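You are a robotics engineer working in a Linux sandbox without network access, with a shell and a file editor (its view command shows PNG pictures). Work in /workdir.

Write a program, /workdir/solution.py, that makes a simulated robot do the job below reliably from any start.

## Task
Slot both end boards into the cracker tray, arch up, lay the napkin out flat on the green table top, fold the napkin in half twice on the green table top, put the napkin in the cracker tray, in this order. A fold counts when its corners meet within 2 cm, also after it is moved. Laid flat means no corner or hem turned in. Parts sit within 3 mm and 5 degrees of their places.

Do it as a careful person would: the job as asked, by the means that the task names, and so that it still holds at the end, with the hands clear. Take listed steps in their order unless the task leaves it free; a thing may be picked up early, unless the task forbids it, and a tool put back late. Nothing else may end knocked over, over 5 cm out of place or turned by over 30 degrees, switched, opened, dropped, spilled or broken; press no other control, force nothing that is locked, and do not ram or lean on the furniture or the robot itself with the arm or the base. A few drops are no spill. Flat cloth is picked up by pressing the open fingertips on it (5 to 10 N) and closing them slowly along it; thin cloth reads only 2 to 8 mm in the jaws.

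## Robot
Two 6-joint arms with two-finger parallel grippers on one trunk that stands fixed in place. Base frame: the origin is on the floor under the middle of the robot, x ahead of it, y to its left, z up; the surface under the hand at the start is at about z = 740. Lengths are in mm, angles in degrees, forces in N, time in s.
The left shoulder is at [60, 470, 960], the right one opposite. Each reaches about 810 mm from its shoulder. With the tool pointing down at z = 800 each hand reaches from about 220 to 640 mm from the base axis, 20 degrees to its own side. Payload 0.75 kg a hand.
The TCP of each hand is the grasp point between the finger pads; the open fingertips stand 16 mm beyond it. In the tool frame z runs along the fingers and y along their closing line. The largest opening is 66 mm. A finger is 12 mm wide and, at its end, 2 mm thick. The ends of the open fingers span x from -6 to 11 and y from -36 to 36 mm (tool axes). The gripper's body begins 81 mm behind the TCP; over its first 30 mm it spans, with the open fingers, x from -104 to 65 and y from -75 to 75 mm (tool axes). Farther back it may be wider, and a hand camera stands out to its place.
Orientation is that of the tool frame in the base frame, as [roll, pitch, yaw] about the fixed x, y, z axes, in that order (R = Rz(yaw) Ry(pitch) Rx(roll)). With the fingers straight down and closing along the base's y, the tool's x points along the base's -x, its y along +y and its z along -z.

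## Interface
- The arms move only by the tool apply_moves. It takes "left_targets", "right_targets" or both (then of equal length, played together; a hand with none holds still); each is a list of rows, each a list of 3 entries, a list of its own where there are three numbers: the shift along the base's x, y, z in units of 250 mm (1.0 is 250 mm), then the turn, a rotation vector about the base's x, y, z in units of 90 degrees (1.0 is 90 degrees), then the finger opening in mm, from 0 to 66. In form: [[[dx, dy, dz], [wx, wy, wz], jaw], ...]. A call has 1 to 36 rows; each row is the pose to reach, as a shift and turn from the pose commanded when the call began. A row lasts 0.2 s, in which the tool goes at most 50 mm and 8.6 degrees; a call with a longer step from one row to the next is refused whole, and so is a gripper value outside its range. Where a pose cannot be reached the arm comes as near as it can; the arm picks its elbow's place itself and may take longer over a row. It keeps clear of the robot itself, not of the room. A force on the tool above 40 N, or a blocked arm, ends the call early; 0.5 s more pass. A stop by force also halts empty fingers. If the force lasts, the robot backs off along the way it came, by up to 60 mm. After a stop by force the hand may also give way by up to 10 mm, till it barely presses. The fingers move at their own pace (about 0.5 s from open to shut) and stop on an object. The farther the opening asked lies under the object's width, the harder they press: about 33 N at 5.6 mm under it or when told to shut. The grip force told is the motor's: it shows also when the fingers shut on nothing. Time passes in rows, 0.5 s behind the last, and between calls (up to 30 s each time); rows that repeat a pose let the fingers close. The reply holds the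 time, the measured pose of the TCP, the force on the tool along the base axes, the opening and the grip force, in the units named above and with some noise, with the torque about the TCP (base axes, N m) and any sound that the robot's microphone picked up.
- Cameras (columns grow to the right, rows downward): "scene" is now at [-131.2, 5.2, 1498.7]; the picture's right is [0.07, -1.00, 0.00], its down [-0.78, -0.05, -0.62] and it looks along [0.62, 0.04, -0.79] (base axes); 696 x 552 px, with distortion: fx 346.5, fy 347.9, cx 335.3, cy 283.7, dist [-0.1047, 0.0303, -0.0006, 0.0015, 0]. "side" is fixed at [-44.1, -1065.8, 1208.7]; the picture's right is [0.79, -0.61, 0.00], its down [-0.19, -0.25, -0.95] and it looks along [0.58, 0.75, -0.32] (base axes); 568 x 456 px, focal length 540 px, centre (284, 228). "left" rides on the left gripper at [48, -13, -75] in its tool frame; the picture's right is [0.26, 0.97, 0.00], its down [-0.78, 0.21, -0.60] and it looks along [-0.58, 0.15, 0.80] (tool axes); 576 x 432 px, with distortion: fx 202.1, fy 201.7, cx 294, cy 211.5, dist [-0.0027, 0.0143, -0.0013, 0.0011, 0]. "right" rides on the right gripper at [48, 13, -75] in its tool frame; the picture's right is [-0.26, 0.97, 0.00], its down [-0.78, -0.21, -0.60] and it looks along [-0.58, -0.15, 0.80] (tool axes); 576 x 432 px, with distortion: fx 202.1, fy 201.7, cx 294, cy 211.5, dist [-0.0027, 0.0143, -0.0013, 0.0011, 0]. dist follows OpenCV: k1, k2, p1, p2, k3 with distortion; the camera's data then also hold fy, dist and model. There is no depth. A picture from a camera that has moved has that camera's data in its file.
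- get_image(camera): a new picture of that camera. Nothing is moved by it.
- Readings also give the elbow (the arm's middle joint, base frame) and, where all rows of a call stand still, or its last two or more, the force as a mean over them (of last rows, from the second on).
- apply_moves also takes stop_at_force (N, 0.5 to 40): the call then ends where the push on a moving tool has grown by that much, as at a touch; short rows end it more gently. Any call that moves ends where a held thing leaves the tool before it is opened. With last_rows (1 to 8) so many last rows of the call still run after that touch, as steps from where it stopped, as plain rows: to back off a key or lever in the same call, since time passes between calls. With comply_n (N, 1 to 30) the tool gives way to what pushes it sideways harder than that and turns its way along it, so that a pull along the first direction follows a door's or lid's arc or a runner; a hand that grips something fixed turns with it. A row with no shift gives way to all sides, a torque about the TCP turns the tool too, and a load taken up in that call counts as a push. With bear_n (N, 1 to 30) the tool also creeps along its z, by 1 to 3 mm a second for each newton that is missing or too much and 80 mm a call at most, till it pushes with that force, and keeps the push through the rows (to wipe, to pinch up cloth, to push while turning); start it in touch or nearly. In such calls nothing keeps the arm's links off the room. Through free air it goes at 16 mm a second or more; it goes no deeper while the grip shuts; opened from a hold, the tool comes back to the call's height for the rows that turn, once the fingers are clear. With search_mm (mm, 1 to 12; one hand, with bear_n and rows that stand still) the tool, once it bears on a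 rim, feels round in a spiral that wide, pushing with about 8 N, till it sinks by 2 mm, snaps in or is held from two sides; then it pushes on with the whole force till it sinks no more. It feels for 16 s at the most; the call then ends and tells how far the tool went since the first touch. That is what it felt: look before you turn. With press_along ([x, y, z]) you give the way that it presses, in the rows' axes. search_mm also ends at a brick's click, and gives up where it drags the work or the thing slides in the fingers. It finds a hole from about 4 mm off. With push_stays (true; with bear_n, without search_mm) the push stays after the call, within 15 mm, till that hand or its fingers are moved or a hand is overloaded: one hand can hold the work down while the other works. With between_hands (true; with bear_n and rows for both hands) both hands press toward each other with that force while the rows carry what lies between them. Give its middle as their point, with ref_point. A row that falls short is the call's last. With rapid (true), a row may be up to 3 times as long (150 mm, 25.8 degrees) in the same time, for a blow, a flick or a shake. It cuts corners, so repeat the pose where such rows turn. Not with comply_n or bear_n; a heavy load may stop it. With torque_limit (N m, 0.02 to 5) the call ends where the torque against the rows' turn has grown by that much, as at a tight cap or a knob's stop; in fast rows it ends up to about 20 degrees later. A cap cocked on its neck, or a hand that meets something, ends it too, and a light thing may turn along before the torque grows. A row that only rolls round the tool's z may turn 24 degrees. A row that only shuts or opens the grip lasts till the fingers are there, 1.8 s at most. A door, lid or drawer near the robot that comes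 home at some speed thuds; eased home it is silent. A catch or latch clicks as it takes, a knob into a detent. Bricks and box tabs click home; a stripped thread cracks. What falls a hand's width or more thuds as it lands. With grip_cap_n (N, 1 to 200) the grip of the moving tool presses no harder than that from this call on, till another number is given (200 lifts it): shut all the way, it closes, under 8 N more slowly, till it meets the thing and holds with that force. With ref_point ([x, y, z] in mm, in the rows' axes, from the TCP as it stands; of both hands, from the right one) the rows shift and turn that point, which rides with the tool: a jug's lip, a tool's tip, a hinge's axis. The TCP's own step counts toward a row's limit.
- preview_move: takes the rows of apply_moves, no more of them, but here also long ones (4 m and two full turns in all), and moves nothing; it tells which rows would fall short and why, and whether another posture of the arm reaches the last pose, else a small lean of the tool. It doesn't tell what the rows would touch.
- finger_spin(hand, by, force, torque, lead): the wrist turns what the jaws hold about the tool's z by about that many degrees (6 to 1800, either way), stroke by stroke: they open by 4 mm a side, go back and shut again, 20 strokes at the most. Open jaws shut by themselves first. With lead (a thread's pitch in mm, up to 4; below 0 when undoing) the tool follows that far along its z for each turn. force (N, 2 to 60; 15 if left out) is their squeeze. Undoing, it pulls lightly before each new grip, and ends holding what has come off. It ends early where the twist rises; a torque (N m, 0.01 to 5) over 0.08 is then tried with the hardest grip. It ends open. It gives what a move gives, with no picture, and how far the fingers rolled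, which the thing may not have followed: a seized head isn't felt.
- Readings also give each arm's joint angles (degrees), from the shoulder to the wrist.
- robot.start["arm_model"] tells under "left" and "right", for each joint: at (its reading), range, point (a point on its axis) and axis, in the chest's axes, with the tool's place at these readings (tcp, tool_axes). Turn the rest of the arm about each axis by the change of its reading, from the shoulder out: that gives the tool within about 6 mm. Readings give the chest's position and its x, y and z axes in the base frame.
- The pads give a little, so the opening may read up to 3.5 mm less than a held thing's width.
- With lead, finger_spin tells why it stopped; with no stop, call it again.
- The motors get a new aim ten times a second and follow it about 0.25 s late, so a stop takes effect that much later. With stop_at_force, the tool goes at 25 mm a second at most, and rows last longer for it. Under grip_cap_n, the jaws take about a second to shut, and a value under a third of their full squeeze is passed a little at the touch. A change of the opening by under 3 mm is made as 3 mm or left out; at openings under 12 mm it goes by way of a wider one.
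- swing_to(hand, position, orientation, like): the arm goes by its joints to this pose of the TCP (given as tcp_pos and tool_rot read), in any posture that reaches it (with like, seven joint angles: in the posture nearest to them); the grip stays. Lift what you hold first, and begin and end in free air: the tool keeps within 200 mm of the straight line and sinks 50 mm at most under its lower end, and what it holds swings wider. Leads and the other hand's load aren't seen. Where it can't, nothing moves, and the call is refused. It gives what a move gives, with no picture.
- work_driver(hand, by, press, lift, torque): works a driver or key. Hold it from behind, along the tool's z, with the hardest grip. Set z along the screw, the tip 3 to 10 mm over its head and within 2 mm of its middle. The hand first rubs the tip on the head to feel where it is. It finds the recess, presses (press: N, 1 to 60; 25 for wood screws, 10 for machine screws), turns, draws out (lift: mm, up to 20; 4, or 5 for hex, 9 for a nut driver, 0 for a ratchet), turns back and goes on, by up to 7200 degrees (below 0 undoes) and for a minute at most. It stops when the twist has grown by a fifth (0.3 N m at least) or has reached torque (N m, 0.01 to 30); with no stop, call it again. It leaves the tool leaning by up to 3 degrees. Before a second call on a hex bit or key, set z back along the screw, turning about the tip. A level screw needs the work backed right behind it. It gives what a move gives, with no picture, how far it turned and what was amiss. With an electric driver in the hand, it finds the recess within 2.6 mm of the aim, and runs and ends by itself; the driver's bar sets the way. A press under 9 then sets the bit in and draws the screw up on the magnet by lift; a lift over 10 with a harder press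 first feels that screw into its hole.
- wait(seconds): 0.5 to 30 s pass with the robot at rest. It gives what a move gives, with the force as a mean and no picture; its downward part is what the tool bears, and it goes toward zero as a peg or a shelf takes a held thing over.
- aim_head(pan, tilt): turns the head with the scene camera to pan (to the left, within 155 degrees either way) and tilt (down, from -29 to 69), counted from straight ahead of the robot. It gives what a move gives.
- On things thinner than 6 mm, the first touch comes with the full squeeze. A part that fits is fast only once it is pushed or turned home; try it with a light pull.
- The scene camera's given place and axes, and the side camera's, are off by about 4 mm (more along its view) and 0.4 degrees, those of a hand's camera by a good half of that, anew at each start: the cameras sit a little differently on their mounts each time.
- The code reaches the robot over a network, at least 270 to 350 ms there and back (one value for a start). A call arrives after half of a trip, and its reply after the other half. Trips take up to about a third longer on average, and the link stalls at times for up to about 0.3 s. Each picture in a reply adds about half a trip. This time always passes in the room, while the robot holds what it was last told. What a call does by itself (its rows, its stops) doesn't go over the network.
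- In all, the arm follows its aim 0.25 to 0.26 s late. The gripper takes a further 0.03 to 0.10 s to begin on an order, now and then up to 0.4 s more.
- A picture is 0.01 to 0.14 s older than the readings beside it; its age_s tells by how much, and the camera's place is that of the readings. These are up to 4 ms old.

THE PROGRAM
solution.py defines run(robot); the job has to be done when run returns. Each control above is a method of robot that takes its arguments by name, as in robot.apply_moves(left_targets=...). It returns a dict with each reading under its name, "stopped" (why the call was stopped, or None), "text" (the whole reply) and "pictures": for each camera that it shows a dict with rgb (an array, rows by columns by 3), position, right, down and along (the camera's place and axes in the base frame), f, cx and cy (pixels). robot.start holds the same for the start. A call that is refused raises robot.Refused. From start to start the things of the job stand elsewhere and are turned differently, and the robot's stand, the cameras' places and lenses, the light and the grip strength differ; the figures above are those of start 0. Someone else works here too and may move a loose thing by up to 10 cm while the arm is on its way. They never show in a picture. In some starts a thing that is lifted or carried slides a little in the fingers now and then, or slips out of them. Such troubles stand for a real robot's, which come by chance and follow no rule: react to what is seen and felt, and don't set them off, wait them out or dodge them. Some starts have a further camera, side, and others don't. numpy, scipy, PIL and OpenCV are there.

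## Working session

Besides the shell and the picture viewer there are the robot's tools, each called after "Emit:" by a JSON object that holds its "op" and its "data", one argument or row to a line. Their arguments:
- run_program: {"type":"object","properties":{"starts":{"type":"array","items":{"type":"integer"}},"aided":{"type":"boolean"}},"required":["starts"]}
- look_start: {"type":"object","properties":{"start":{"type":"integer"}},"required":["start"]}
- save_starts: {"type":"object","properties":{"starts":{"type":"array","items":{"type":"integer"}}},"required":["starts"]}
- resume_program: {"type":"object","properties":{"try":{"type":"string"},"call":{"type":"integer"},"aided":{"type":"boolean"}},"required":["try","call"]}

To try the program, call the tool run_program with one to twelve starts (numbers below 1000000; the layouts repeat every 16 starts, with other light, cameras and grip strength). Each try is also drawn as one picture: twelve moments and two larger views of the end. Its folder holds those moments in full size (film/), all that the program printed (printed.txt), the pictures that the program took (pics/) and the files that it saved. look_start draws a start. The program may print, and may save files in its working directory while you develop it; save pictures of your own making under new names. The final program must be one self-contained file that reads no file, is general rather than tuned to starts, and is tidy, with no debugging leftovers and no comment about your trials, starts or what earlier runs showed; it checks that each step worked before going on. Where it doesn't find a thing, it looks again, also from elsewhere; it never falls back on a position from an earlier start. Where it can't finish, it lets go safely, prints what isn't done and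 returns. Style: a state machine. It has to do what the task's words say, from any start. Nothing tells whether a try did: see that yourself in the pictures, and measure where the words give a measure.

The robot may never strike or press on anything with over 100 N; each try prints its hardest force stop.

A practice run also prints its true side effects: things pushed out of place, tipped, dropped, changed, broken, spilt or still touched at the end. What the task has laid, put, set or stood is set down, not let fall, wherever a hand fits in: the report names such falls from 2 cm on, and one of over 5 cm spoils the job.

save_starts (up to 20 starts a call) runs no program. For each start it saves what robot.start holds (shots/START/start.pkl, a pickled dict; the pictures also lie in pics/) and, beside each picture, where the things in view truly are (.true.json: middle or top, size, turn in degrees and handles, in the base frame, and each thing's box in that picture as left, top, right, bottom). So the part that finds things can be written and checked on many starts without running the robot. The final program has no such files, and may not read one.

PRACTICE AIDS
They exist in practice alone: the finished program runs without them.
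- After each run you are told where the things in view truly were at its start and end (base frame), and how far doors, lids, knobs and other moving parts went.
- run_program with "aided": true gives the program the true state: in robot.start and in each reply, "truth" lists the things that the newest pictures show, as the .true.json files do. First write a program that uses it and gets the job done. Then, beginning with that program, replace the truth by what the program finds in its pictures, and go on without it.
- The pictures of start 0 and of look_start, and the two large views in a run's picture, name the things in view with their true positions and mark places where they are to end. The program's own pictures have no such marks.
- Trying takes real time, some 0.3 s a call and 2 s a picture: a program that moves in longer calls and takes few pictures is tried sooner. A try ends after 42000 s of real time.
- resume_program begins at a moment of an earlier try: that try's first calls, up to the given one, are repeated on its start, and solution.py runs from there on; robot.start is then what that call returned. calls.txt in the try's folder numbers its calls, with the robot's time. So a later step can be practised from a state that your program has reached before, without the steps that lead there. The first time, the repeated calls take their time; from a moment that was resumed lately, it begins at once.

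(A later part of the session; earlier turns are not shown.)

```bash
cd /workdir && cat src/h_plans.py
```

```text
# ---------------------------------------------------------------- plans for the napkin

CORNER_INSET, HEM_INSET, CREASE_AHEAD, BITE_DEPTH, PIN_INSET = 15.0, 13.0, 15.0, 23.0, 32.0
WHOLE_HANG, HALF_HANG, WHOLE_SPAN = 290.0, 155.0, 298.0
DRAW_GAP, HEM_DRAW, HEM_LEAD = 36.0, 40.0, 35.0
HALF_DIAGONAL, GATHER_DEPTH = SIDE / 4 * math.sqrt(2), 7.0

# The second fold: degrees that the swung half has yet to go, and degrees by which its held part is raised about its diagonal.
SWING = ((90, 160), (90, 135), (90, 110), (85, 90), (70, 80), (55, 70), (40, 60), (28, 48), (18, 42), (8, 40), (6, 26),
         (4, 16), (3, 10))


class Lay:
    """A way to lay down cloth that hangs from the hands: they come down while they draw it along the table."""

    def __init__(self, end, line, way, run):
        self.end, self.line, self.way, self.run = np.array([end[0], end[1], TABLE_Z]), line, way, run
        self.across, self.travel = heading(line), heading(line + 90 * way)

    def rectangle(self, width, length):
        """Points round the patch of table that reaches back from the hands' last place."""
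        u, v = np.meshgrid(np.linspace(-length, 0, 13), np.linspace(-width / 2, width / 2, 13))
        rim = (np.abs(v) == width / 2) | (u == 0) | (u == -length)
        return self.end + u[rim, None] * self.travel + v[rim, None] * self.across

    def descent(self, length, low):
        """Marks (way still to go, height) for the point between the hands, from hanging free to this low one."""
        first, second = np.array([[self.run, length + 12], [self.run - 45, length - 18]])
        return [first, second, (second + low) / 2, low]

    def fold_course(self):
        return self.places(self.descent(HALF_HANG, (max(self.run - 1.3 * HALF_HANG - 30, 12), 15)) + [(0, 6)])

    def hem_course(self):
        """For cloth held near its leading end: the hands set it down short of its place and then draw it on."""
        short = HEM_LEAD + HEM_DRAW
        return self.places(self.descent(WHOLE_HANG, (short - 4, 20)) + [(short, 3), (HEM_LEAD, 3)])

    def places(self, marks):
        return [self.end - back * self.travel + UP * height for back, height in marks]


class Pair:
    """Two hands that hold cloth between them, and how each is turned to the line from right to left."""

    def __init__(self, poses, ease=2.0):
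        self.poses, self.ease = poses, ease
        left, right = (tip_of(T) for _, T in sorted(poses.items(), key=lambda item: item[0].name))
        self.middle, self.line, self.span = (left + right) / 2, bearing(left - right), np.linalg.norm((left - right)[:2])

    def station(self, middle, line=None):
        swing = 0.0 if line is None else wrap(line - self.line)
        half = heading(self.line + swing) * (self.span - self.ease) / 2
        return {arm: (middle + (half if arm.name == "left" else -half) + UP * arm.floor, tool_yaw(T) + swing)
                for arm, T in self.poses.items()}

    def outward(self, arm):
        return heading(self.line) * (1 if arm.name == "left" else -1)


def strain(lay, span, height, lead=0.0):
    """A cost that grows as the hands get toward the end of their reach in a lay."""
    cost = 0.0
    for middle, easy in ((lay.end - lead * lay.travel, 640), (lay.end - lay.run * lay.travel, 770 - 0.15 * height)):
        for name, sign in (("left", 0.5), ("right", -0.5)):
            cost += (max(math.dist((middle + sign * span * lay.across)[:2], SHOULDER[name][:2]) - easy, 0) / 35) ** 2
    return cost


def lays(table, width, length, lines, ways, runs, overhang):
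    """(cost, lay) of the lays that leave cloth of this size on the free table; overhang is the mm that cost 1."""
    ends = np.stack(np.meshgrid(np.arange(230, 700, 10.0), np.arange(-130, 300, 12.0), [0.0]), axis=-1).reshape(-1, 1, 3)
    front = max(table.near, NEAREST_TOUCH - 12)
    for line, way in itertools.product(lines, ways):
        shape = Lay((0, 0), line, way, 0)
        near, over = table.crowding(ends + shape.rectangle(width, length), 12, front + 8)
        costs = near / 6 + over / overhang + table.crowding(ends + shape.rectangle(width, 1), 0, front + 20)[1]
        swept = [table.crowding(ends + shape.rectangle(width, run), 4, PLATFORM_X + 22) for run in runs]
        swept = np.array([(near + over) / 10 + (max(runs) - run) / 35 for (near, over), run in zip(swept, runs)])
        costs = costs + swept.min(axis=0)
        for k in np.flatnonzero(costs < costs.min() + 6):
            yield costs[k], Lay(ends[k, 0], line, way, runs[swept[:, k].argmin()])


def lay_paths(table, pair, lay, course, lift=True, twist=0.0):
    """Paths that take held cloth to the start of a lay's course and along it, or None."""
    top = np.array([pair.middle[0], pair.middle[1], course[0][2]])
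    stations = [pair.station(pair.middle + UP * 30), pair.station(top)] if lift else []
    stations.append(pair.station((top + course[0]) / 2 + UP * 15, pair.line + wrap(lay.line - pair.line) / 2))
    return table.carry(pair.poses, stations + [pair.station(place, lay.line) for place in course], twist)


def best_lay(ranked, paths_of):
    """The best (lay, paths) of the first few (cost, lay) that are unlike each other, or None."""
    plans, tried = [], []
    for cost, lay in sorted(ranked, key=lambda item: item[0]):
        if len(tried) >= 30 or plans and (len(tried) >= 8 or min(plan[0] for plan in plans) < cost + 0.6):
            break
        if any(np.linalg.norm(lay.end - other.end) + 100 * np.linalg.norm(lay.travel - other.travel) < 22 for other in tried):
            continue
        tried.append(lay)
        paths = paths_of(lay)
        if paths:
            plans.append((cost + 0.7 * sum(askew(path[-1]) for path in paths.values()), lay, paths))
    return min(plans, key=lambda plan: plan[0])[1:] if plans else None


def free_middle(table):
    """The middle of the place where the napkin has most room to lie open within both arms' reach."""
    def cost(item):
        return item[0] + (np.linalg.norm(item[1].end - [400 + SIDE / 2, 50, TABLE_Z]) / 50) ** 2

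    lay = min(lays(table, SIDE + 20, SIDE, [90], [-1], [SIDE], 6), key=cost)[1]
    return lay.end - SIDE / 2 * lay.travel


def openings(table, home, way, span):
    """(cost, lay) of the lays that spread the whole napkin, toward the robot (way 1) or away from it."""
    return [(cost + (np.linalg.norm(lay.end - SIDE / 2 * lay.travel - home) / 45) ** 2
             + ((lay.line - 90) / 25) ** 2 + strain(lay, span, WHOLE_HANG, HEM_LEAD), lay)
            for cost, lay in lays(table, SIDE + 10, SIDE, (70, 80, 90, 100, 110), [way], (360, 385, 410), 8)]


def hem_first(table, paths, travel):
    """The paths of a hem course with the fingers pointing ahead while they come down, so that the hem lands ahead."""
    def pointing(arm, T):
        ahead = math.degrees(math.asin(T[:3, 2] @ travel))
        turned = (about_tips(T, np.cross(travel, UP) * max(lean - ahead, 0)) for lean in (26, 18, 10))
        return next((P for P in turned if arm.slack(P) > 3 and table.admits(P, 2)), T)

    return {arm: path[:-3] + [pointing(arm, T) for T in path[-3:-1]] + path[-2:] for arm, path in paths.items()}


def plan_opening(table, pair, home, way):
    """(lay, paths) that lay hanging cloth out open, in this way if it can be."""
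    for way in (way, -way):
        plan = best_lay(openings(table, home, way, pair.span),
                        lambda lay: lay_paths(table, pair, lay, lay.hem_course(), lift=False, twist=36))
        if plan:
            return plan[0], hem_first(table, plan[1], plan[0].travel)
    raise Setback("there is no room to lay the napkin out")


def plan_lift(table, pair, home):
    """Paths that lift held cloth off the table, with the hands side by side over its free middle; or None."""
    top = np.array([min(home[0], 420), min(home[1], 90), TABLE_Z + SIDE + 30])
    swing = wrap(90 - pair.line)
    return table.carry(pair.poses, [pair.station(pair.middle + UP * 30)] + [
        pair.station(pair.middle + (top - pair.middle) * [part ** 2, part ** 2, part], pair.line + swing * part ** 2)
        for part in (0.45, 0.75, 1.0)])


def plan_setting_down(table, holding, home):
    """Paths that lift held cloth clear of the tray and trail it down onto the table's free middle."""
    middle = np.mean([arm.tip for arm in holding], axis=0)
    top = np.array([middle[0], middle[1], max(middle[2], TABLE_Z + 300)])
    ways = [np.array([1.0, 0, 0]), np.array([0, -1.0, 0])][::1 if middle[1] > home[1] - 160 else -1]
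    for way, reach in itertools.product(ways, (1.0, 0.5, 0.0)):
        places = [home + way * ahead * reach + UP * height for ahead, height in ((90, top[2] - TABLE_Z), (-10, 150), (-110, 10))]
        paths = table.carry({arm: arm.pose for arm in holding}, [
            {arm: (arm.tip + place - middle, tool_yaw(arm.pose)) for arm in holding} for place in [top] + places])
        if paths:
            return paths
    return {arm: arm.nearest(shifted(arm.pose, UP * (TABLE_Z + LOW_THINGS + 10 - middle[2]))) for arm in holding}


def edge_grasps(table, cloth, arms, a, b, margin):
    """(cost, poses) to pinch the cloth at both ends of a stretch of its outline, for either order of the hands."""
    ends, found = [], []
    for tip, along in ((a, unit(b - a)), (b, unit(a - b))):
        spots = [(cloth.spot(tip, bearing(along) + 90 + skew, PINCH_GAP, margin), skew) for skew in (0, -15, 15, -30, 30, -50, 50)]
        ends.append((tip, along, [(spot, skew) for spot, skew in spots if spot is not None]))
    for order in (ends, ends[::-1]):
        if order[0][1][1] < 0.3:
            found.append(best_together({arm: [
                (0.5 * cost + (abs(skew) / 25) ** 1.5 + max(np.linalg.norm(spot - tip) - 44, 0) / 10, T) for spot, skew in spots
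                for cost, T in table.stances(arm, spot, bearing(along) + 90 + skew)]
                for arm, (tip, along, spots) in zip(arms, order)}, PINCH_GAP))
    return [grasp for grasp in found if grasp and Pair(grasp[1]).span > 110]


def plan_hang(table, edges, cloth, arms, home, margin):
    """(cost, poses, way to lay) for the best of these edges to lift the napkin by; or None."""
    lay_cost = {way: min(cost for cost, _ in openings(table, home, way, WHOLE_SPAN)) for way in (1, -1)}
    plans = []
    for cost, a, b in edges[:8]:
        if plans and cost > min(plan[0] for plan in plans) - 0.3:
            break
        for effort, poses in edge_grasps(table, cloth, arms, a, b, margin):
            pair = Pair(poses)
            way = 1 if np.cross(b - a, UP) @ heading(pair.line + 90) > 0 else -1
            if plan_lift(table, pair, home):
                plans.append((cost + 0.4 * effort + 0.15 * (lay_cost[way] - min(lay_cost.values())) + 0.7 * (way < 0), poses, way))
    return min(plans, key=lambda plan: plan[0], default=None)


def plan_peel(table, cloth, arm, side):
    """(pose, path) to pinch the napkin's tip on this side and carry it over the rest, to the table's free left part; or None."""
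    tip, end = cloth.outline[np.argmax(cloth.outline @ side)], np.array([table.near + 110, 380, TABLE_Z + 10])
    spots = [(along, cloth.spot(tip, along, PINCH_GAP, 13)) for along in range(0, 180, 30)]
    grasps = [(cost + np.linalg.norm(spot - tip) / 10, T) for along, spot in spots if spot is not None
              for cost, T in table.stances(arm, spot, along)]
    for _, T in sorted(grasps, key=lambda grasp: grasp[0])[:6]:
        path = table.carry({arm: T}, [{arm: (tip_of(T) + part * (end - tip_of(T)) + UP * height, tool_yaw(T))}
                                      for part, height in ((0.03, 30), (0.25, 200), (0.55, 230), (0.8, 90), (1, 0))])
        if path:
            return {arm: T}, path
    return None


def plan_drag(table, cloth, arms, goal):
    """{arm: path} for a stroke that slides the napkin toward a goal by its foremost part; or None."""
    shift, options = goal - cloth.middle, []
    inner = cloth.points[table.chart.value(cloth.depth, cloth.points) > 16]
    for arm, ahead in itertools.product(arms, (200, 50, 0) if len(inner) else ()):
        start = inner[np.linalg.norm(inner - cloth.middle - ahead * unit(shift), axis=1).argmin()]
        for part in (1.0, 0.8, 0.6):
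            found = table.strokes(arm, np.linspace(start, start + part * shift, 3))
            options += [(cost + 10 * (1 - part) + (200 - ahead) / 150, {arm: path}) for cost, path in found]
            if found:
                break
    return min(options, key=lambda option: option[0])[1] if options else None


def resting_place(table, arms, home):
    """The corners of the best place for the open napkin: all on the free table, and handy for folding."""
    places = []
    for dx, dy, yaw in itertools.product(range(-8, 41, 8), range(-48, 49, 12), (0, -6, 6)):
        corners = home + [dx, dy, 0] + (SIDE / 2 + 3) * np.array([[-1, -1, 0], [1, -1, 0], [1, 1, 0], [-1, 1, 0]]) @ rot_z(yaw).T
        near, over = table.crowding(np.linspace(corners, np.roll(corners, -1, axis=0), 12).reshape(-1, 3), 14, table.near + 26)
        reach = max(math.dist(corners[:2, :2].mean(axis=0), SHOULDER["right"][:2]) - 560, 0)
        places.append((near / 3 + (over / 9) ** 2 + reach / 15 + (dx / 40) ** 2 + (dy / 50) ** 2 + abs(yaw) / 5, corners))
    places = [(cost, fold_grasp(table, arms, (corners[[0, 2]] + corners[[1, 3]]) / 2 + [8, 0, 0]), corners)
              for cost, corners in sorted(places, key=lambda place: place[0])[:20]]
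    return min(places, key=lambda place: place[0] + (0.3 * place[1][0] if place[1] else 10))[2]


def pair_strokes(table, arms, courses, spin=0.0):
    """Paths for the left and the right fingertips through a series of pairs of points; or None."""
    choice = best_together({arm: table.strokes(arm, courses[:, k], spin) for k, arm in enumerate(arms)}, STROKE_GAP)
    return choice and choice[1]


def plan_turn(table, cloth, arms, end, spin):
    """Strokes that turn the napkin counter-clockwise by this angle while its middle goes to this place; or None."""
    start, across = cloth.middle, heading(90 - spin / 2)

    def courses(points, bulge):
        return np.array([start + part * (end - start) + np.multiply(bulge, math.sin(math.pi * part))
                         + (points - start) @ rot_z(part * spin).T for part in np.linspace(0, 1, 7)])

    options = []
    for bulge in itertools.product(range(-80, 21, 20), range(-20, 101, 20), [0]):
        near, over = table.crowding(courses(cloth.outline[::4], bulge)[1:-1].reshape(-1, 3), 10, table.near)
        options.append((near + (over / 45) ** 2 + np.linalg.norm(bulge) / 50, bulge))
    extent = np.percentile((cloth.points - start) @ across, [100, 0])
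    for (cost, bulge), part in itertools.product(sorted(options)[:8], (0.8, 0.68, 0.56, 0.44)):
        grips = [cloth.spot(start + part * reach * across, 0, 0, 16) for reach in extent]
        strokes = cost < 22 and all(grip is not None for grip in grips) and pair_strokes(table, arms, courses(grips, bulge), spin)
        if strokes:
            return strokes
    return None


def plan_swivel(table, cloth, arms, home, a, b):
    """Strokes that bring this edge of the napkin to where both hands can take it, toward the robot if that is the nearer way."""
    facing = bearing(np.cross(b - a, UP))
    spin = -facing if abs(facing) < 55 else wrap(180 - facing)
    for part in (0.8, 0.55):
        x, y, _ = min(home + (np.array([a, b]) - cloth.middle) @ rot_z(part * spin).T - SHOULDER["right"], key=lambda end: end[1])
        beyond = x - math.sqrt(max(565 ** 2 - max(y - 120, 0) ** 2, 400 ** 2))
        strokes = plan_turn(table, cloth, arms, home - [np.clip(beyond, 0, 110), 0, 0], part * spin)
        if strokes:
            return strokes
    return None


def plan_shove(table, cloth, arms, rest):
    """Strokes that stretch the napkin sideways and push it toward the robot until its near part hangs over the edge; or None."""
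    far = table.edge + SIDE - np.clip(2 * cloth.tuck + 30, 80, 110)
    sides = np.array([unit(cloth.corners[3] - cloth.corners[2]), unit(cloth.corners[0] - cloth.corners[1])])
    for back, inset in itertools.product((0, 25, 50), (42, 60)):
        x = max(NEAREST_TOUCH + 4, table.edge + 22, table.near + 8) + back
        starts = cloth.corners[[2, 1]] + (far - x) * sides + np.outer([inset, -inset], cloth.normals[RIGHT_HEM])
        ends = [[x, rest[:, 1].mean() + side * (SIDE / 2 + 5 - inset), TABLE_Z] for side in (1, -1)]
        strokes = pair_strokes(table, arms, np.linspace(starts, ends, 3))
        if strokes:
            return strokes
    return None


def plan_draw_back(table, cloth, arms, rest):
    """Strokes that draw the napkin to its resting place, as near its far corners as the hands reach; or None."""
    options = {arm: [] for arm in arms}
    for (arm, k, side), back, inward in itertools.product(zip(arms, (2, 1), (1, -1)), range(0, 201, 40), (0, 50, 100)):
        start = cloth.spot(cloth.peaks[k] - [back, side * inward, 0], 0, 0, 16)
        if start is not None and len(options[arm]) < 40:
            course = np.linspace(start, start + rest[k] - cloth.corners[k] + [0, 2 * side, 0], 3)
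            options[arm] += [(cost + (back + inward) / 20, path) for cost, path in table.strokes(arm, course)]
    choice = best_together(options, STROKE_GAP)
    return choice and choice[1]


def plan_smoothing(table, arms, corner, outward):
    """(arm, first pose, last pose) for fingertips that pass from inside the napkin to the tip of this corner; or None."""
    options = [(cost, arm, *path) for arm in arms for cost, path in table.strokes(arm, corner - np.outer([44, 11], outward))]
    return min(options, key=lambda option: option[0])[1:] if options else None


def fold_grasp(table, arms, ends):
    """The best (cost, poses) to pinch a line across the napkin near both ends, with wrist roll to spare in the left hand."""
    left_end, right_end = sorted(ends, key=lambda end: -end[1])
    inward, options = unit(right_end - left_end), {}
    for arm, end, sign in zip(arms, (left_end, right_end), (1, -1)):
        options[arm] = [(cost + (skew / 15) ** 2, T) for skew in (0, -12, 12, -24, 24, -36, 36) for cost, T in table.stances(
            arm, end + sign * inward * (HEM_INSET + PINCH_GAP / 2 * math.sin(math.radians(abs(skew)))), bearing(inward) + 90 + skew)
            if sign < 0 or T[:3, 0] @ inward > 0]
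    return best_together(options, PINCH_GAP)


def swing_path(table, arm, T, other_end, travel):
    """The path, or None, on which a hand swings its end of a crease round by way of the hems onto the other end.

    The half that goes along turns over on its diagonal. It is kept up toward the end, or it would drag the lying half.
    """
    centre = np.r_[((tip_of(T) + other_end) / 2 + CREASE_AHEAD * travel)[:2], TABLE_Z]
    home = (other_end - centre) * [1, 1, 0]
    sweep = wrap(bearing(home) - bearing(tip_of(T) - centre))
    lever = unit(travel + unit((other_end - tip_of(T)) * [1, 1, 0]))
    stations = []
    for to_go, raised in SWING:
        part, (cosine, sine, _) = 1 - to_go / 180, heading(raised)
        spoke = home * (1 - 0.02 * min(1, 4 * math.sin(math.pi * part))) + (home @ lever) * (lever * (cosine - 1) + UP * sine)
        turned = 180 * np.sign(sweep) * part + wrap(bearing(spoke) - bearing(home))
        stations.append({arm: (centre + rot_z(sweep * (part - 1)) @ spoke + UP * arm.floor, tool_yaw(T) + turned)})
    return table.carry({arm: T}, stations)


def tray_distance(tray, points):
    """How far points lie from the tray's outline."""
    return np.linalg.norm(np.maximum(np.abs(apply(inverse(tray), points)[..., :2]) - [125, 128], 0), axis=-1)


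def plan_fold(table, arms, corners, tray):
    """(grasp poses, lay, paths) that halve the napkin with the hems far, where the left hand can halve it again."""
    left, right = arms
    middles = (corners + np.roll(corners, -1, axis=0)) / 2

    def handiness(lay):
        near_end = lay.end - lay.across * pair.span / 2
        centre = lay.end - lay.across * SIDE / 4 - lay.travel * (SIDE / 4 - CREASE_AHEAD)
        corner = np.array([max(centre[0], table.near + HALF_DIAGONAL + 10), centre[1] - HALF_DIAGONAL, TABLE_Z])
        gap = tray_distance(tray, corner) - 55
        return (max(gap / 70, -gap / 12) ** 2 + ((corner[0] - centre[0]) / 30) ** 2 + ((lay.line - 90) / 15) ** 2
                + (max(math.dist(near_end[:2], SHOULDER["left"][:2]) - 570, 0) / 14) ** 2
                + (max(math.dist(corner[:2], SHOULDER["right"][:2]) - 560, 0) / 40) ** 2
                + (wrap(lay.line - pair.line) / 50) ** 2 + strain(lay, pair.span, HALF_HANG))

    def paths_of(lay):
        paths = lay_paths(table, pair, lay, lay.fold_course())
        return paths and swing_path(table, left, paths[left][-1], tip_of(paths[right][-1]), lay.travel) and paths

    grasps = filter(None, (fold_grasp(table, arms, middles[[k, k + 2]]) for k in (0, 1)))
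    for _, poses in sorted(grasps, key=lambda grasp: grasp[0] + abs(wrap(Pair(grasp[1]).line - 90)) / 20):
        pair = Pair(poses, ease=0.0)
        plan = best_lay([(cost + handiness(lay), lay) for cost, lay in lays(
            table, pair.span + 30, HALF_HANG + 8, (80, 90, 100), [1], (200, 225), 1)], paths_of)
        if plan:
            return (poses, *plan)
    return None


class Haul:
    """The way of the folded napkin, drawn by one corner, over the tray's left side and along a diagonal of its floor."""

    def __init__(self, tray, centre):
        self.frame = pose(tray[:3, 3], rot_z(wrap(yaw_of(tray), 90) - 90))
        over_board = abs(self.frame[:3, 0] @ tray[:3, 1]) > 0.7
        self.rim = TRAY_FLOOR + BOARD_HEIGHT if over_board else WALL_TOP
        self.side = 1 if apply(inverse(self.frame), centre)[1] < 15 else -1
        self.direction = unit((self.place(-125, -52, 0) - centre) * [1, 1, 0])
        self.end = self.place(81, 79, TRAY_FLOOR)

    def place(self, inward, aside, height):
        return apply(self.frame, [inward, self.side * aside, height])

    @property
    def tail(self):
        """Where the opposite corner comes to lie, and the way it points."""
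        corner = self.place(-72, -62, TRAY_FLOOR)
        return corner, unit(corner - self.end)

    def path(self, arm, T):
        """Poses from this one on, or None. The hand stays above the rim until little of the napkin is left outside."""
        marks = [(-125, -52, self.rim + 42, 0, 0), (-60, -52, self.rim + 58, 8, 0), (0, -28, self.rim / 3 + 92, 30, 0),
                 (48, 28, 76, 44, 4), (76, 66, 42, 47, 8), (81, 79, TRAY_FLOOR + 4, 45, 10)]
        ahead, about = yaw_of(self.frame), 180 * (T[:3, 0] @ self.direction < 0)
        poses = [tip_pose(self.place(inward, aside, height + arm.floor), ahead + about + self.side * yaw, lean, ahead + self.side * yaw)
                 for inward, aside, height, yaw, lean in marks]
        poses = [arm.nearest(P) for P in [shifted(blend(T, poses[0], 0.5), UP * 10)] + poses]
        return poses if min(map(arm.slack, poses)) > 0 and arm.follows([T] + poses) else None


def plan_tidy(table, arm, corner, outward, spread):
    """(pose, opening) for fingertips on the tray's floor about the tips of the napkin's corner, clear of the rim; or None."""
    found, wanted = [], min(spread + 36, WIDE_GAP)
    for less, back, turn in itertools.product((0, 8, 16), (0, 6, 12, 20), (0, -15, 15, -30, 30)):
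        if found and min(option[0] for option in found) < less / 6 + back / 4 + abs(turn) / 15:
            continue
        stances = table.stances(arm, corner - outward * (GATHER_DEPTH + back), bearing(outward) + 90 + turn, wanted - less, TRAY_FLOOR)
        found += [(less / 6 + back / 4 + abs(turn) / 15 + cost / 4 + (T[:3, 0] @ outward < 0), T, wanted - less) for cost, T in stances]
    return min(found, key=lambda option: option[0])[1:] if found else None


def plan_twist(table, arms, cloth, outward, tray):
    """(arm, first pose, last pose) for open fingertips that turn this corner of the folded napkin toward the tray; or None."""
    centre, places, found = cloth.corners.mean(axis=0), [], []
    for shift in itertools.product(range(-30, 31, 6), range(-30, 31, 6), [0]):
        direction = Haul(tray, centre + shift).direction
        corners = centre + shift + HALF_DIAGONAL * np.array([heading(bearing(direction) + 90 * k) for k in range(4)])
        gap = tray_distance(tray, corners[0]) - 50
        places.append((np.dot(table.crowding(corners, 8, table.near + 6), [0.2, 0.2]) + max(gap / 90, -gap / 8) ** 2
                       + (np.linalg.norm(shift) / 28) ** 2, np.array(shift), wrap(bearing(direction) - bearing(outward))))
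    _, shift, angle = min(places, key=lambda place: place[0])
    for arm, yaw, lean in itertools.product(arms, range(0, 360, 15), (0, 10, 20)):
        first, last = (touch_pose(centre + part * shift, yaw + part * angle, lean, None, WIDE_GAP) for part in (0, 1))
        slack = min(table.bears(arm, blend(first, last, part), WIDE_GAP) for part in (0, 0.5, 1))
        if slack > 0 and abs(arm.joints(first)[5] - arm.joints(last)[5]) < abs(angle) + 30:
            found.append((effort(arm, first, slack) + effort(arm, last, slack) + lean / 10, arm, first, last))
    return min(found, key=lambda option: option[0])[1:] if found else None


def plan_straddle(table, pinning, arm, corner, outward, suits=lambda T: True):
    """Poses for an arm's open fingertips on either side of the napkin's corner and the other's on the opposite one; or None."""
    stances = table.stances(arm, corner - outward * BITE_DEPTH, bearing(outward) + 90, WIDE_GAP)
    pins = table.strokes(pinning, [corner - outward * (2 * HALF_DIAGONAL - PIN_INSET)])
    choice = best_together({pinning: [(cost, T) for cost, (T,) in pins],
                            arm: [(cost + 4 * (T[:3, 0] @ outward < 0), T) for cost, T in stances if suits(T)]}, WIDE_GAP)
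    return choice and choice[1]
```

```bash
cd /workdir && cat src/g_cloth.py src/i_hands.py
```

```text
# ---------------------------------------------------------------- the napkin as the scene camera shows it

SIDE, CHECK_PERIOD = 340.0, 29.8
RIGHT_HEM, FAR_HEM, LEFT_HEM, NEAR_HEM = range(4)
FLAT_BLUNTNESS = (9.0, 7.0, 7.0, 9.0)


class Cloth:
    """The napkin's outline on the table, the four straight sides that fit it best, and the run of its checks."""

    def __init__(self, table):
        self.chart = table.chart
        self.outline = self.find_outline(table)
        mask = np.zeros(table.cloth.shape, np.uint8)
        mask = cv2.fillPoly(mask, [np.round(self.chart.cells(self.outline)[:, ::-1] * 16).astype(np.int32)], 1, shift=4) > 0
        self.points = self.chart.place(np.argwhere(mask))
        self.share = cv2.contourArea(self.outline[:, :2].astype(np.float32)) / SIDE ** 2
        self.middle = self.points.mean(axis=0)
        self.depth = self.chart.cell * (depth_in(mask) - np.where(mask, 1, 0))
        self.hull = np.sort(spatial.ConvexHull(self.outline[:, :2]).vertices)
        self.grain = self.find_grain(table.yellow, mask)
        self.corners, self.ragged = self.fit_sides()
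        sides = np.roll(self.corners, -1, axis=0) - self.corners
        self.lengths = np.linalg.norm(sides, axis=1)
        self.normals = np.array([unit(sides[k - 1] - sides[k - 3]) for k in range(4)])
        self.blunt = spatial.distance.cdist(self.corners, self.outline).min(axis=1)
        self.peaks = self.outline[(self.outline @ (self.corners - np.roll(self.corners, 2, axis=0)).T).argmax(axis=0)]
        self.skew = np.linalg.norm(self.corners[0] - self.corners[2]) - np.linalg.norm(self.corners[1] - self.corners[3])

    def find_outline(self, table):
        """Points round the cloth, counter-clockwise, where the picture's red falls off most steeply."""
        contour = max(cv2.findContours(table.cloth.astype(np.uint8), cv2.RETR_LIST, cv2.CHAIN_APPROX_NONE)[0], key=len)
        contour = contour[:, 0, ::-1].copy()
        rough = self.chart.place(contour if cv2.contourArea(contour, oriented=True) > 0 else contour[::-1])
        rough = ndimage.gaussian_filter1d(rough, 1.0, axis=0, mode="wrap")
        outward = np.cross(ndimage.gaussian_filter1d(rough, 2.0, axis=0, order=1, mode="wrap"), UP)
        outward /= np.linalg.norm(outward, axis=1, keepdims=True) + 1e-9
        steps = np.arange(-8.0, 4.1)
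        red = self.chart.value(table.red, (rough[:, None] + steps[:, None] * outward[:, None]).reshape(-1, 3))
        fall = np.maximum(-np.diff(red.reshape(len(rough), -1), axis=1), 0) ** 2 + 1e-5
        fall = ndimage.gaussian_filter1d(fall, 1.0, axis=0, mode="wrap")
        return rough + outward * (fall @ (steps[1:] - 0.5) / fall.sum(axis=1))[:, None]

    def find_grain(self, yellow, mask):
        """Per cell a complex number: its angle is four times the checks' bearing, its size (to 1) how plain they are."""
        window = ndimage.find_objects(mask.astype(np.uint8))[0]
        inside, x, y = grown(mask, -1)[window], self.chart.x[window], self.chart.y[window]

        def mean(image):
            return cv2.GaussianBlur((image * inside).astype(np.float32), (0, 0), 17 / self.chart.cell)

        weight = mean(1.0) + 1e-3
        signal, grain = yellow[window] - mean(yellow[window]) / weight, np.zeros(mask.shape, complex)
        for angle in range(0, 180, 10):
            phase = 2 * math.pi / CHECK_PERIOD * (x * heading(angle)[0] + y * heading(angle)[1])
            power = mean(signal * np.cos(phase)) ** 2 + mean(signal * np.sin(phase)) ** 2
            grain[window] += power * np.exp(4j * math.radians(angle))
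        grain[window] /= weight * mean(signal ** 2) + 1e-6
        return grain

    def fit_sides(self):
        """Corners (counter-clockwise from near right), and how far the outline strays from the side after each."""
        yaw = wrap(cv2.minAreaRect(self.outline[self.hull, :2].astype(np.float32))[2], 90)
        normals = np.array([heading(yaw - 90 + 90 * k) for k in range(4)])
        behind = (self.outline @ normals.T).max(axis=0) - self.outline @ normals.T
        lines, ragged = [], []
        for k, normal in enumerate(normals):
            along = np.cross(UP, normal)
            points = self.outline[behind.argmin(axis=1) == k]
            if len(points) < 8:
                points = self.outline[np.argsort(behind[:, k])[:8]]
            u, v = points @ along, points @ normal
            slope, level = 0.0, np.percentile(v, 70)
            for scale in (12, 6, 3, 2):
                slope, level = np.polyfit(u, v, 1, w=1 / (1 + ((v - slope * u - level) / scale) ** 2))
            slope = np.clip(slope, -0.6, 0.6)
            lines.append(np.r_[(normal - slope * along)[:2], level])
            ragged.append(np.percentile(np.abs(v - slope * u - level), 97))
        lines = np.array(lines)
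        corners = [np.linalg.solve(lines[[k - 1, k], :2], lines[[k - 1, k], 2]) for k in range(4)]
        return np.c_[corners, np.full(4, TABLE_Z)], np.array(ragged)

    @property
    def nearly_open(self):
        return self.share > 0.8 and self.lengths.min() > 260 and self.blunt.max() < 45

    @property
    def tuck(self):
        """How much of the napkin's length is missing at the near hem, on the worse side."""
        return max(SIDE + 6 - self.lengths[0] + self.blunt[0], SIDE + 6 - self.lengths[2] + self.blunt[3])

    def worst_hem(self, suspect):
        """The hem that seems most turned in. Missing length is put down to the hem on the suspect side, or else the near one."""
        bent, short = np.maximum(self.blunt - 4, 0), np.maximum(SIDE + 3 - self.lengths, 0)
        need = bent + np.roll(bent, -1) + np.maximum(self.ragged - 5, 0) + 0.5 * np.maximum(np.roll(short, 1), np.roll(short, -1))
        return np.argmax((need + 0.5) * np.where(self.normals @ suspect > 0.7, 1.6, 1) * [0.8, 0.7, 0.8, 1])

    @property
    def ears(self):
        """The corners of which just the tip is missing from the outline, as when a crease holds it upright."""
        return [k for k in range(4) if 1 <= self.blunt[k] / FLAT_BLUNTNESS[k] < 2]

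    def flaws(self, excused=()):
        """How far the napkin is from lying flat and square, leaving some corners aside; under 1 it does."""
        return max((SIDE + 6 - self.lengths.min()) / 10, max(np.delete(self.blunt / FLAT_BLUNTNESS, list(excused)), default=0),
                   self.ragged.max() / (12 + 2 * len(excused)), abs(self.skew) / 16, (1.03 - self.share) / 0.04)

    @property
    def folded(self):
        """Whether the outline is that of the napkin folded twice, with no layer standing far out."""
        return (np.abs(self.lengths - SIDE / 2 - 6).max() < 26 and self.ragged.max() < 23 and self.blunt.max() < 34
                and abs(self.skew) < 28)

    def corner_toward(self, direction):
        """The corner that points this way most nearly, and the direction in which it does."""
        k = np.argmax(self.corners @ direction)
        return self.corners[k], unit(self.corners[k] - self.corners[k - 2])

    def tips(self):
        """Indices of the outline's points at which its convex hull turns."""
        kept = self.hull
        while len(kept) > 3:
            before, here, after = (self.outline[np.roll(kept, step)] for step in (1, 0, -1))
            areas = np.cross(here - before, after - here)[:, 2]
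            if np.min(areas / np.linalg.norm(after - before, axis=1)) > 6:
                break
            kept = np.delete(kept, np.argmin(areas / np.linalg.norm(after - before, axis=1)))
        return kept

    def edges(self, leading):
        """(cost, start, end) of stretches of the outline, counter-clockwise; the more like a whole hem, the cheaper."""
        found = []
        for i, j in itertools.permutations(self.tips(), 2):
            a, b = self.outline[i], self.outline[j]
            length, along = np.linalg.norm(b - a), unit(b - a)
            outward = np.cross(along, UP)
            off = (np.roll(self.outline, -i, axis=0)[:(j - i) % len(self.outline) + 1] - a) @ outward
            if not 140 < length < 420 or off.max() > 50:
                continue
            strip = a + np.linspace(0.1, 0.9, 12)[:, None] * (b - a) - 16 * outward
            turned = (self.grain * np.exp(-4j * math.radians(bearing(along)))).real
            beyond = np.mean(np.abs((self.points[::7] - (a + b) / 2) @ along) > length / 2 + 10)
            found.append((abs(length - SIDE) / (20 if self.nearly_open else 45) + np.mean(np.maximum(off, -0.6 * off)) / 5 + 6 * beyond
                          + 2.5 * (1 - min(self.chart.value(turned, strip).mean(), 1)) + 2 * max(outward @ leading, 0), a, b))
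        return sorted(found, key=lambda edge: edge[0])

    def spot(self, target, along, gap, margin):
        """The point nearest the target at which both open fingertips stand this far inside the outline."""
        steps = np.arange(-90, 91, 2.0)
        points = (target + np.stack(np.meshgrid(steps, steps, [0.0]), axis=-1)).reshape(-1, 3)
        depth = [self.chart.value(self.depth, points + part * gap / 2 * heading(along)) for part in (-1, 0, 1)]
        points = points[np.min(depth, axis=0) >= margin]
        return points[np.linalg.norm(points - target, axis=1).argmin()] if len(points) else None


def find_hem(shot, point, outward):
    """(normal, distance from the origin) of the cloth's outermost edge near a point on its level; or None."""
    u, v = np.meshgrid(np.arange(-26, 27, 2.0), np.arange(-24, 24.1, 0.5), indexing="ij")
    along = np.cross(UP, outward)
    pixels = shot.pixels((point + u[..., None] * along + v[..., None] * outward).reshape(-1, 3)).reshape(*u.shape, 2)
    cloth = np.clip((shot.sample(shot.red, pixels) - 0.04) / 0.09, 0, 1)
    seen = shot.clear(pixels) & (shot.sample(shot.light, pixels) > 0.2)
    step = ndimage.correlate1d(cloth, np.array([1, 1, 1, 0, -1, -1, -1]) / 3, axis=1)
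    step = np.where(ndimage.minimum_filter1d(seen, 7, axis=1), step, 0)
    rows = np.flatnonzero(step.max(axis=1) > 0.45)
    if len(rows) < 8:
        return None
    u, v = u[rows, 0], v[0, step[rows].argmax(axis=1)]
    slope, level = 0.0, np.median(v)
    for scale in (4.0, 2.0, 1.5):
        slope, level = np.polyfit(u, v, 1, w=1 / (1 + ((v - slope * u - level) / scale) ** 2))
    normal = outward - np.clip(slope, -0.2, 0.2) * along
    return normal, normal @ point + level


def find_corner(shot, corner, outward):
    """Where the two hems meet in a close view of a corner that is expected here and points this way; or None."""
    normals = [rot_z(side) @ outward for side in (45, -45)]
    for _ in range(2):
        hems = [find_hem(shot, corner - 34 * other, normal) for normal, other in (normals, normals[::-1])]
        if None in hems:
            return None
        corner = np.r_[np.linalg.solve([normal[:2] for normal, _ in hems], [level for _, level in hems]), corner[2]]
    return corner


def find_tips(shot, corner, outward):
    """The two outermost tips of the layers at a corner that is expected here and points this way; or None."""
    ahead, aside = np.meshgrid(np.arange(-60, 40, 0.5), np.arange(-55, 55.1, 0.5), indexing="ij")
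    points = corner + ahead[..., None] * outward + aside[..., None] * np.cross(UP, outward)
    pixels = shot.pixels(points.reshape(-1, 3)).reshape(*ahead.shape, 2)
    red, yellow, light = (shot.sample(image, pixels) for image in (shot.red, shot.yellow, shot.light))
    wood = cv2.GaussianBlur((red - np.interp(yellow, *GINGHAM_COLOURS)).astype(np.float32), (0, 0), 1.5) > 0.055
    parts = patches(grown(grown((red > 0.085) & ~wood & (light > 0.2) & shot.clear(pixels), -3), 3))
    cloth = max(parts, key=lambda part: np.sum(part & (yellow > 0.3)), default=None)
    if cloth is None or np.sum(cloth & (yellow > 0.3)) < 400:
        return None
    return np.array([points[cloth][np.argmax((ahead + slant * aside)[cloth])] for slant in (-0.65, 0.65)])


# ---------------------------------------------------------------- handling cloth

PINCH_FORCE, THINNEST_CLOTH, THICKEST_CLOTH, HEM_DIP = 12.0, 1.0, 16.0, 5.0

# Spreads of a corner's tips that are left alone, as the hand camera reads them, and the openings that narrow wider ones.
NEAT_SPREAD, GATHER_GAPS = 17.0, (14.0, 10.0, 8.0, 6.0)
TIDY_SPREAD, TIDY_GAPS = 18.5, (14.0, 12.0, 10.0, 6.0, 6.0)


def holds_cloth(arm):
    return arm.jaw == 0 and THINNEST_CLOTH < arm.gap <= THICKEST_CLOTH


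class Hands:
    """What the fingers do with cloth."""

    def __init__(self, rig):
        self.rig = rig

    def approach(self, poses, jaw):
        self.hover(poses, jaw)
        self.lower(poses)

    def hover(self, poses, jaw):
        """Takes the hands over these poses: together, or one by one where they get in each other's way."""
        goals = {arm: shifted(T, UP * 45) for arm, T in poses.items()}
        try:
            self.rig.travel(goals, jaw=jaw, height=860)
        except Setback:
            self.rig.park(*goals)
            for arm, T in goals.items():
                self.rig.travel({arm: T}, jaw=jaw, height=860)

    def lower(self, poses):
        self.rig.move({arm: shifted(T, UP * (arm.floor + 12)) for arm, T in poses.items()}, speed=120)
        self.rig.move({arm: shifted(T, UP * (arm.floor + 3)) for arm, T in poses.items()}, speed=50)

    def feel_floor(self, arms):
        """Notes the height at which the fingertips read when they bear on the table."""
        for arm in arms:
            edge = apply(arm.pose, box([-1.0, 9.4], [0.0], [TIP]))[:, 2].min() - TABLE_Z - 0.5
            arm.floor = float(np.clip(edge, -7.0, arm.floor + 4.0))

    def bear(self, rows, force, **options):
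        """Bears on the table through rows of (pose, opening) for each arm."""
        return self.rig.play({arm: [(arm.joints(T), jaw) for T, jaw in steps] for arm, steps in rows.items()},
                             bear_n=force, press_along=DOWN, **options)

    @staticmethod
    def righted(arm, angle):
        """The arm's pose, tipped by as much of this angle as a row and the arm's reach allow."""
        poses = (tipped(arm.pose, part * np.clip(angle, -7, 7)) for part in (1.0, 0.7, 0.4))
        return next((T for T in poses if arm.slack(T) > 0), arm.pose)

    def pinch(self, arms, gap, force, creep=(0.0, 0.0, 0.0)):
        """Bears on the cloth with both open fingertips alike and shuts them; returns the arms that hold nothing."""
        self.bear({arm: [(arm.pose, gap)] * 3 for arm in arms}, force)
        level = {arm: self.righted(arm, -1.3 * tilt_of(arm.pose)) for arm in arms}
        self.bear({arm: [(T, gap)] * 3 + [(shifted(T, creep), 0.0)] for arm, T in level.items()}, force)
        if any(arm.gap > THICKEST_CLOTH for arm in arms):
            self.bear({arm: [(arm.pose, 0.0)] for arm in arms}, force)
        self.feel_floor(arms)
        return [arm for arm in arms if not holds_cloth(arm)]

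    def take(self, poses):
        """Pinches the cloth with these poses and lifts it a little; a hand that misses tries once more."""
        self.approach(poses, PINCH_GAP)
        empty = self.pinch(poses, PINCH_GAP, PINCH_FORCE)
        if empty:
            self.bear({arm: [(arm.pose, PINCH_GAP + 8)] for arm in empty}, 6)
            empty = self.pinch(empty, PINCH_GAP + 8, PINCH_FORCE + 4)
        if empty:
            self.unpinch(poses)
            raise Setback("the fingers did not get hold of the napkin")
        self.follow({arm: [shifted(arm.pose, UP * 18)] for arm in poses}, speed=80)

    def sight(self, arm, corner, outward, find):
        """What find makes of a corner of the folded napkin in a picture of the hand above it."""
        found = find(self.rig.look(arm), corner + UP * (arm.floor + 2), outward)
        if found is None:
            raise Setback("the napkin's corner is not where it was")
        return found

    def tips(self, arm, corner, outward):
        """The middle between the tips of a corner's layers, on the level of the point given, and how far they lie apart."""
        tips = self.sight(arm, corner, outward, find_tips)
        return np.r_[tips.mean(axis=0)[:2], corner[2]], np.linalg.norm(tips[0] - tips[1])

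    def pin(self, arm, T):
        """Holds the napkin down until this hand is moved again; fingers that close on a corner would squeeze it out."""
        self.lower({arm: T})
        self.bear({arm: [(arm.pose, STROKE_GAP)] * 3}, 6, push_stays=True)

    def straddle(self, arm, T, goal, outward, gap=WIDE_GAP):
        """Sets the open fingertips down on either side of a corner, with their middle on this point."""
        aim = goal
        for attempt in range(4):
            if attempt:
                self.rig.move({arm: shifted(arm.pose, UP * 16)}, speed=50)
            T = shifted(T, (aim - tip_of(T)) * [1, 1, 0])
            self.lower({arm: T})
            self.rig.settle({arm: shifted(T, UP * (arm.floor + 3))}, 2.0, 1)
            self.bear({arm: [(arm.pose, gap)] * 3}, 6)
            miss = (arm.tip - goal) * [1, 1, 0]
            if abs(np.cross(miss, outward)[2]) < 5 and abs(miss @ outward) < 3.5:
                break
            aim = aim - 0.6 * miss

    def nudge(self, arm, T, goal, outward, wide, narrow):
        """Closes the fingers part way about the tips of a corner's layers, which slides them together."""
        self.straddle(arm, T, goal, outward, wide)
        level = self.righted(arm, -1.3 * tilt_of(arm.pose))
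        self.bear({arm: [(level, wide)] * 2 + [(level, jaw) for jaw in np.linspace(wide, narrow, 6)[1:]]}, 6)
        self.bear({arm: [(arm.pose, narrow), (arm.pose, narrow + 14)]}, 4)
        self.rig.move({arm: shifted(arm.pose, UP * 16)}, speed=50)

    def gather(self, poses, pinning, arm, corner, outward):
        """Nudges the tips of a corner's layers together, if they lie apart; returns whether they then meet."""
        self.hover(poses, {pinning: STROKE_GAP, arm: WIDE_GAP})
        corner, spread = self.tips(arm, corner, outward)
        for gap in GATHER_GAPS:
            if spread < NEAT_SPREAD:
                break
            if not pinning.pressing:
                self.pin(pinning, poses[pinning])
            self.nudge(arm, poses[arm], corner - outward * GATHER_DEPTH, outward, WIDE_GAP, gap)
            self.rig.move({arm: shifted(poses[arm], UP * 45)}, jaw=WIDE_GAP, hold=2)
            corner, spread = self.tips(arm, corner, outward)
        self.rise([pinning] if pinning.pressing else [])
        return spread < NEAT_SPREAD + 5

    def tidy(self, arm, T, wide, outward, narrow):
        """Reaches into the tray and nudges the tips of a corner's layers together there."""
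        over = shifted(T, UP * (BOARD_HEIGHT + 8))
        self.rig.travel({arm: over}, jaw=wide, height=820)
        self.nudge(arm, T, tip_of(T), outward, wide, narrow)
        self.rig.move({arm: over}, speed=110)

    def bite(self, poses, pinning, arm, corner, outward):
        """Shuts the fingers on all layers of a corner, from the bare table on either side, and lifts it a little."""
        self.hover(poses, {pinning: STROKE_GAP, arm: WIDE_GAP})
        self.pin(pinning, poses[pinning])
        self.straddle(arm, poses[arm], self.sight(arm, corner, outward, find_corner) - outward * BITE_DEPTH, outward)
        if self.pinch([arm], WIDE_GAP, PINCH_FORCE, -5 * outward):
            raise Setback("the fingers did not get hold of the napkin's corner")
        self.rise([pinning])
        self.rig.park(pinning)
        self.follow({arm: [shifted(arm.pose, UP * 22)]}, speed=80)

    def twist(self, arm, first, last):
        """Turns the cloth on the table under both open fingertips."""
        self.approach({arm: first}, WIDE_GAP)
        self.bear({arm: [(arm.pose, WIDE_GAP)] * 3}, 4)
        self.bear({arm: [(self.righted(arm, -1.3 * tilt_of(arm.pose)), WIDE_GAP)] * 2}, 4)
        self.rig.move({arm: shifted(last, UP * (arm.pose[2, 3] - first[2, 3]))}, speed=80, hold=1, bear_n=4, press_along=DOWN)
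        self.rise([arm])

    def smooth(self, arm, first, last):
        """Skims the cloth from the first pose to the last, and presses on it there."""
        self.approach({arm: first}, STROKE_GAP)
        self.rig.move({arm: shifted(last, UP * (arm.floor + 4))}, speed=40, hold=1)
        self.bear({arm: [(arm.pose, STROKE_GAP)] * 8}, PINCH_FORCE)
        self.rise([arm])

    def follow(self, paths, first=0, last=None, **options):
        """Moves along a stretch of planned paths with the cloth in the fingers."""
        reply = self.rig.move({arm: path[first:last] for arm, path in paths.items()}, **options)
        if not all(map(holds_cloth, paths)):
            raise Setback("the napkin slipped from the fingers")
        if reply["stopped"] or any(apart(arm.pose, path[first:last][-1])[0] > 40 for arm, path in paths.items()):
            raise Setback("the hands fell short with the napkin")

    def lay_fold(self, paths):
        """Lifts cloth by its fold line, lets it come to rest and lays it down."""
        self.follow(paths, 0, -4, speed=130, hold=3)
        self.follow(paths, -4, None, speed=110)

    def lay_out(self, paths, travel):
        """Lays down cloth that hangs from near its leading end, and draws that straight with the leading fingertips."""
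        self.follow(paths, 0, -6, speed=130, hold=3)
        self.follow(paths, -6, -3, speed=110)
        self.follow(paths, -3, -1, speed=60)
        self.bear({arm: [(arm.pose, 0.0)] * 2 for arm in paths}, 4)
        rows = {}
        for arm, (*_, down, end) in paths.items():
            first = self.righted(arm, -HEM_DIP * np.sign(down[:3, 1] @ travel) - tilt_of(arm.pose))
            end = shifted(end, UP * (tip_of(first) - tip_of(end))[2])
            last = next((T for T in [tipped(end, tilt_of(first) - tilt_of(end))] if arm.slack(T) > 0), end)
            rows[arm] = [(first, 0.0)] + [(blend(first, last, part), DRAW_GAP) for part in (0, 0.25, 0.5, 0.75, 1, 1)]
        self.bear(rows, 4)
        self.rise(paths)

    def stretch(self, moving, holding):
        """Draws one hand away from the other until the cloth between them is taut."""
        pair = Pair({arm: arm.pose for arm in (moving, holding)})
        outward = pair.outward(moving)
        if pair.span < WHOLE_SPAN - 20:
            self.rig.move({moving: [moving.nearest(shifted(moving.pose, outward * step)) for step in (-8, 3)]}, speed=50, hold=1)
            taut = moving.nearest(shifted(moving.pose, outward * (WHOLE_SPAN - pair.span)))
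            if moving.slack(taut) > 0:
                self.rig.move({moving: taut}, speed=25, stop_at_force=5)
        if not (holds_cloth(moving) and holds_cloth(holding)):
            raise Setback("the napkin slipped from the fingers")

    def rise(self, arms, sweep=(0.0, 0.0, 0.0)):
        if arms:
            self.rig.move({arm: [arm.nearest(shifted(arm.pose, sweep + UP * height)) for height in (6, 70)] for arm in arms},
                          speed=110)

    def release(self, arms, sweep=(0.0, 0.0, 0.0), gap=16.0):
        """Opens the fingers and draws them off the cloth."""
        if arms:
            self.rig.grip(arms, gap)
        self.rise(arms, sweep)

    def unpinch(self, arms):
        """Opens the fingers on the table, so that they smooth out what they had drawn up, and lifts them."""
        self.bear({arm: [(arm.pose, 0.0)] * 2 + [(arm.pose, PINCH_GAP)] for arm in arms}, 5)
        self.rise(arms)

    def draw(self, strokes):
        """Sets the fingertips on the cloth and slides it over the table along these paths."""
        self.approach({arm: path[0] for arm, path in strokes.items()}, STROKE_GAP)
        self.bear({arm: [(arm.pose, STROKE_GAP)] * 2 for arm in strokes}, 4)
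        self.rig.move({arm: [shifted(T, (arm.pose - path[0])[:3, 3]) for T in path[1:]] for arm, path in strokes.items()},
                      speed=100, hold=1, bear_n=4, press_along=DOWN)
        self.rise(strokes)
```

```bash
cd /workdir && grep -n "BOARD\b\|BOARD_MIDDLE\|def loose_board\|def board_likeness" src/[a-e]_*.py | head -30; sed -n '/^def spot_board/,/^def /p' src/d_survey.py; sed -n '/^def loose_board/,/^def /p;/^def board_likeness/,/^def /p' src/*.py; sed -n '/^def fit(/,$p' src/b_fit.py
```

```text
src/b_fit.py:269:def board_likeness(shot):
src/d_survey.py:22:BOARD = Solid([np.vstack([box([-BOARD_HALF, BOARD_HALF], [-5, 5], [0, 36]),
src/d_survey.py:24:BOARD_MIDDLE = pose(UP * BOARD_HEIGHT / 2)
src/d_survey.py:122:        Body(BOARD, Frame(slot_pose(side), Play([0.7, 0.7, 0.2], [1, 0.1, 0.1]), frame)) for side in seated]
src/d_survey.py:152:        Body(BOARD, Frame(pose([0, side * RACK_PITCH, RACK_FLOOR]), Play([8, 0.7, 0.1], [2, 0.1, 0.3]), frame))
src/d_survey.py:169:def loose_board(T, doubt=1.0):
src/d_survey.py:171:    return Body(BOARD, Frame(inverse(BOARD_MIDDLE), parent=Frame(T @ BOARD_MIDDLE, Play(12 * doubt, doubt * np.array([15, 5, 5])))))
src/d_survey.py:180:        if body.solid is BOARD:
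src/d_survey.py:181:            seen &= ~chart.polygon(shot.on_level(shot.pixels(apply(body.frame.world, BOARD.parts[0])), level))
src/d_survey.py:185:    return [pose(shot.on_level(middle, TABLE_Z + height)[0], T[:3, :3] @ rot_x(tilt)) @ inverse(BOARD_MIDDLE)
def spot_board(shot, known, place, radius):
    """Likely poses of a board that is missing from the known bodies: where a picture shows one near a place, and in the rack."""
    chart, level = Chart(cell=4.0), TABLE_Z + 20
    pixels = chart.pixels(shot, level)
    seen = shot.clear(pixels)
    for body in known:
        if body.solid is BOARD:
            seen &= ~chart.polygon(shot.on_level(shot.pixels(apply(body.frame.world, BOARD.parts[0])), level))
    seen &= grown(table_region(shot, chart)[1], -3) & (np.hypot(chart.x - place[0], chart.y - place[1]) < radius)
    score, T = rectangles(chart, seen * shot.sample(board_likeness(shot), pixels) ** 2, 230, 76, range(0, 180, 5))[0]
    middle = shot.pixels([[T[0, 3], T[1, 3], level]])
    return [pose(shot.on_level(middle, TABLE_Z + height)[0], T[:3, :3] @ rot_x(tilt)) @ inverse(BOARD_MIDDLE)
            for height in (8, 32) for tilt in (0, -60, 60, -90, 90, -115, 115) if score > 100] + [
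        body.frame.world @ pose([0, aside, height]) for body in known if body.solid is RACK
        for aside, height in ((-RACK_PITCH, RACK_FLOOR), (0, 18), (RACK_PITCH, RACK_FLOOR))]


def measure_mount(shot, arm):
def board_likeness(shot):
    return wood_likeness(shot) * np.clip((0.8 - shot.light) / 0.25, 0, 1)


def finger_likeness(shot):
def loose_board(T, doubt=1.0):
    """A board near this pose, free to shift and turn about its middle."""
    return Body(BOARD, Frame(inverse(BOARD_MIDDLE), parent=Frame(T @ BOARD_MIDDLE, Play(12 * doubt, doubt * np.array([15, 5, 5])))))


def spot_board(shot, known, place, radius):
def fit(shots, bodies, others=(), outline=(), edge=(3, 2, 1.5), likeness=wood_likeness):
    """Fits the bodies to the pictures: first by their outlines, then by all edges, within these reaches."""
    scene, measures = list(bodies) + list(others), []
    for coarse, reach in [(True, r) for r in outline] + [(False, r) for r in edge]:
        measures = [m for m in (Edges(s, b, scene) for s in shots for b in bodies) if len(m.at)]
        for measure in measures:
            if coarse:
                measure.seek_outline(reach, likeness(measure.shot))
            else:
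                measure.seek_edge(reach)
        adjust(measures, reach * (0.6 if coarse else 0.4))
    found = {(m.shot, m.body): m.agreement() for m in measures}
    return np.array([[found.get((s, b), 0.0) for b in bodies] for s in shots])
```

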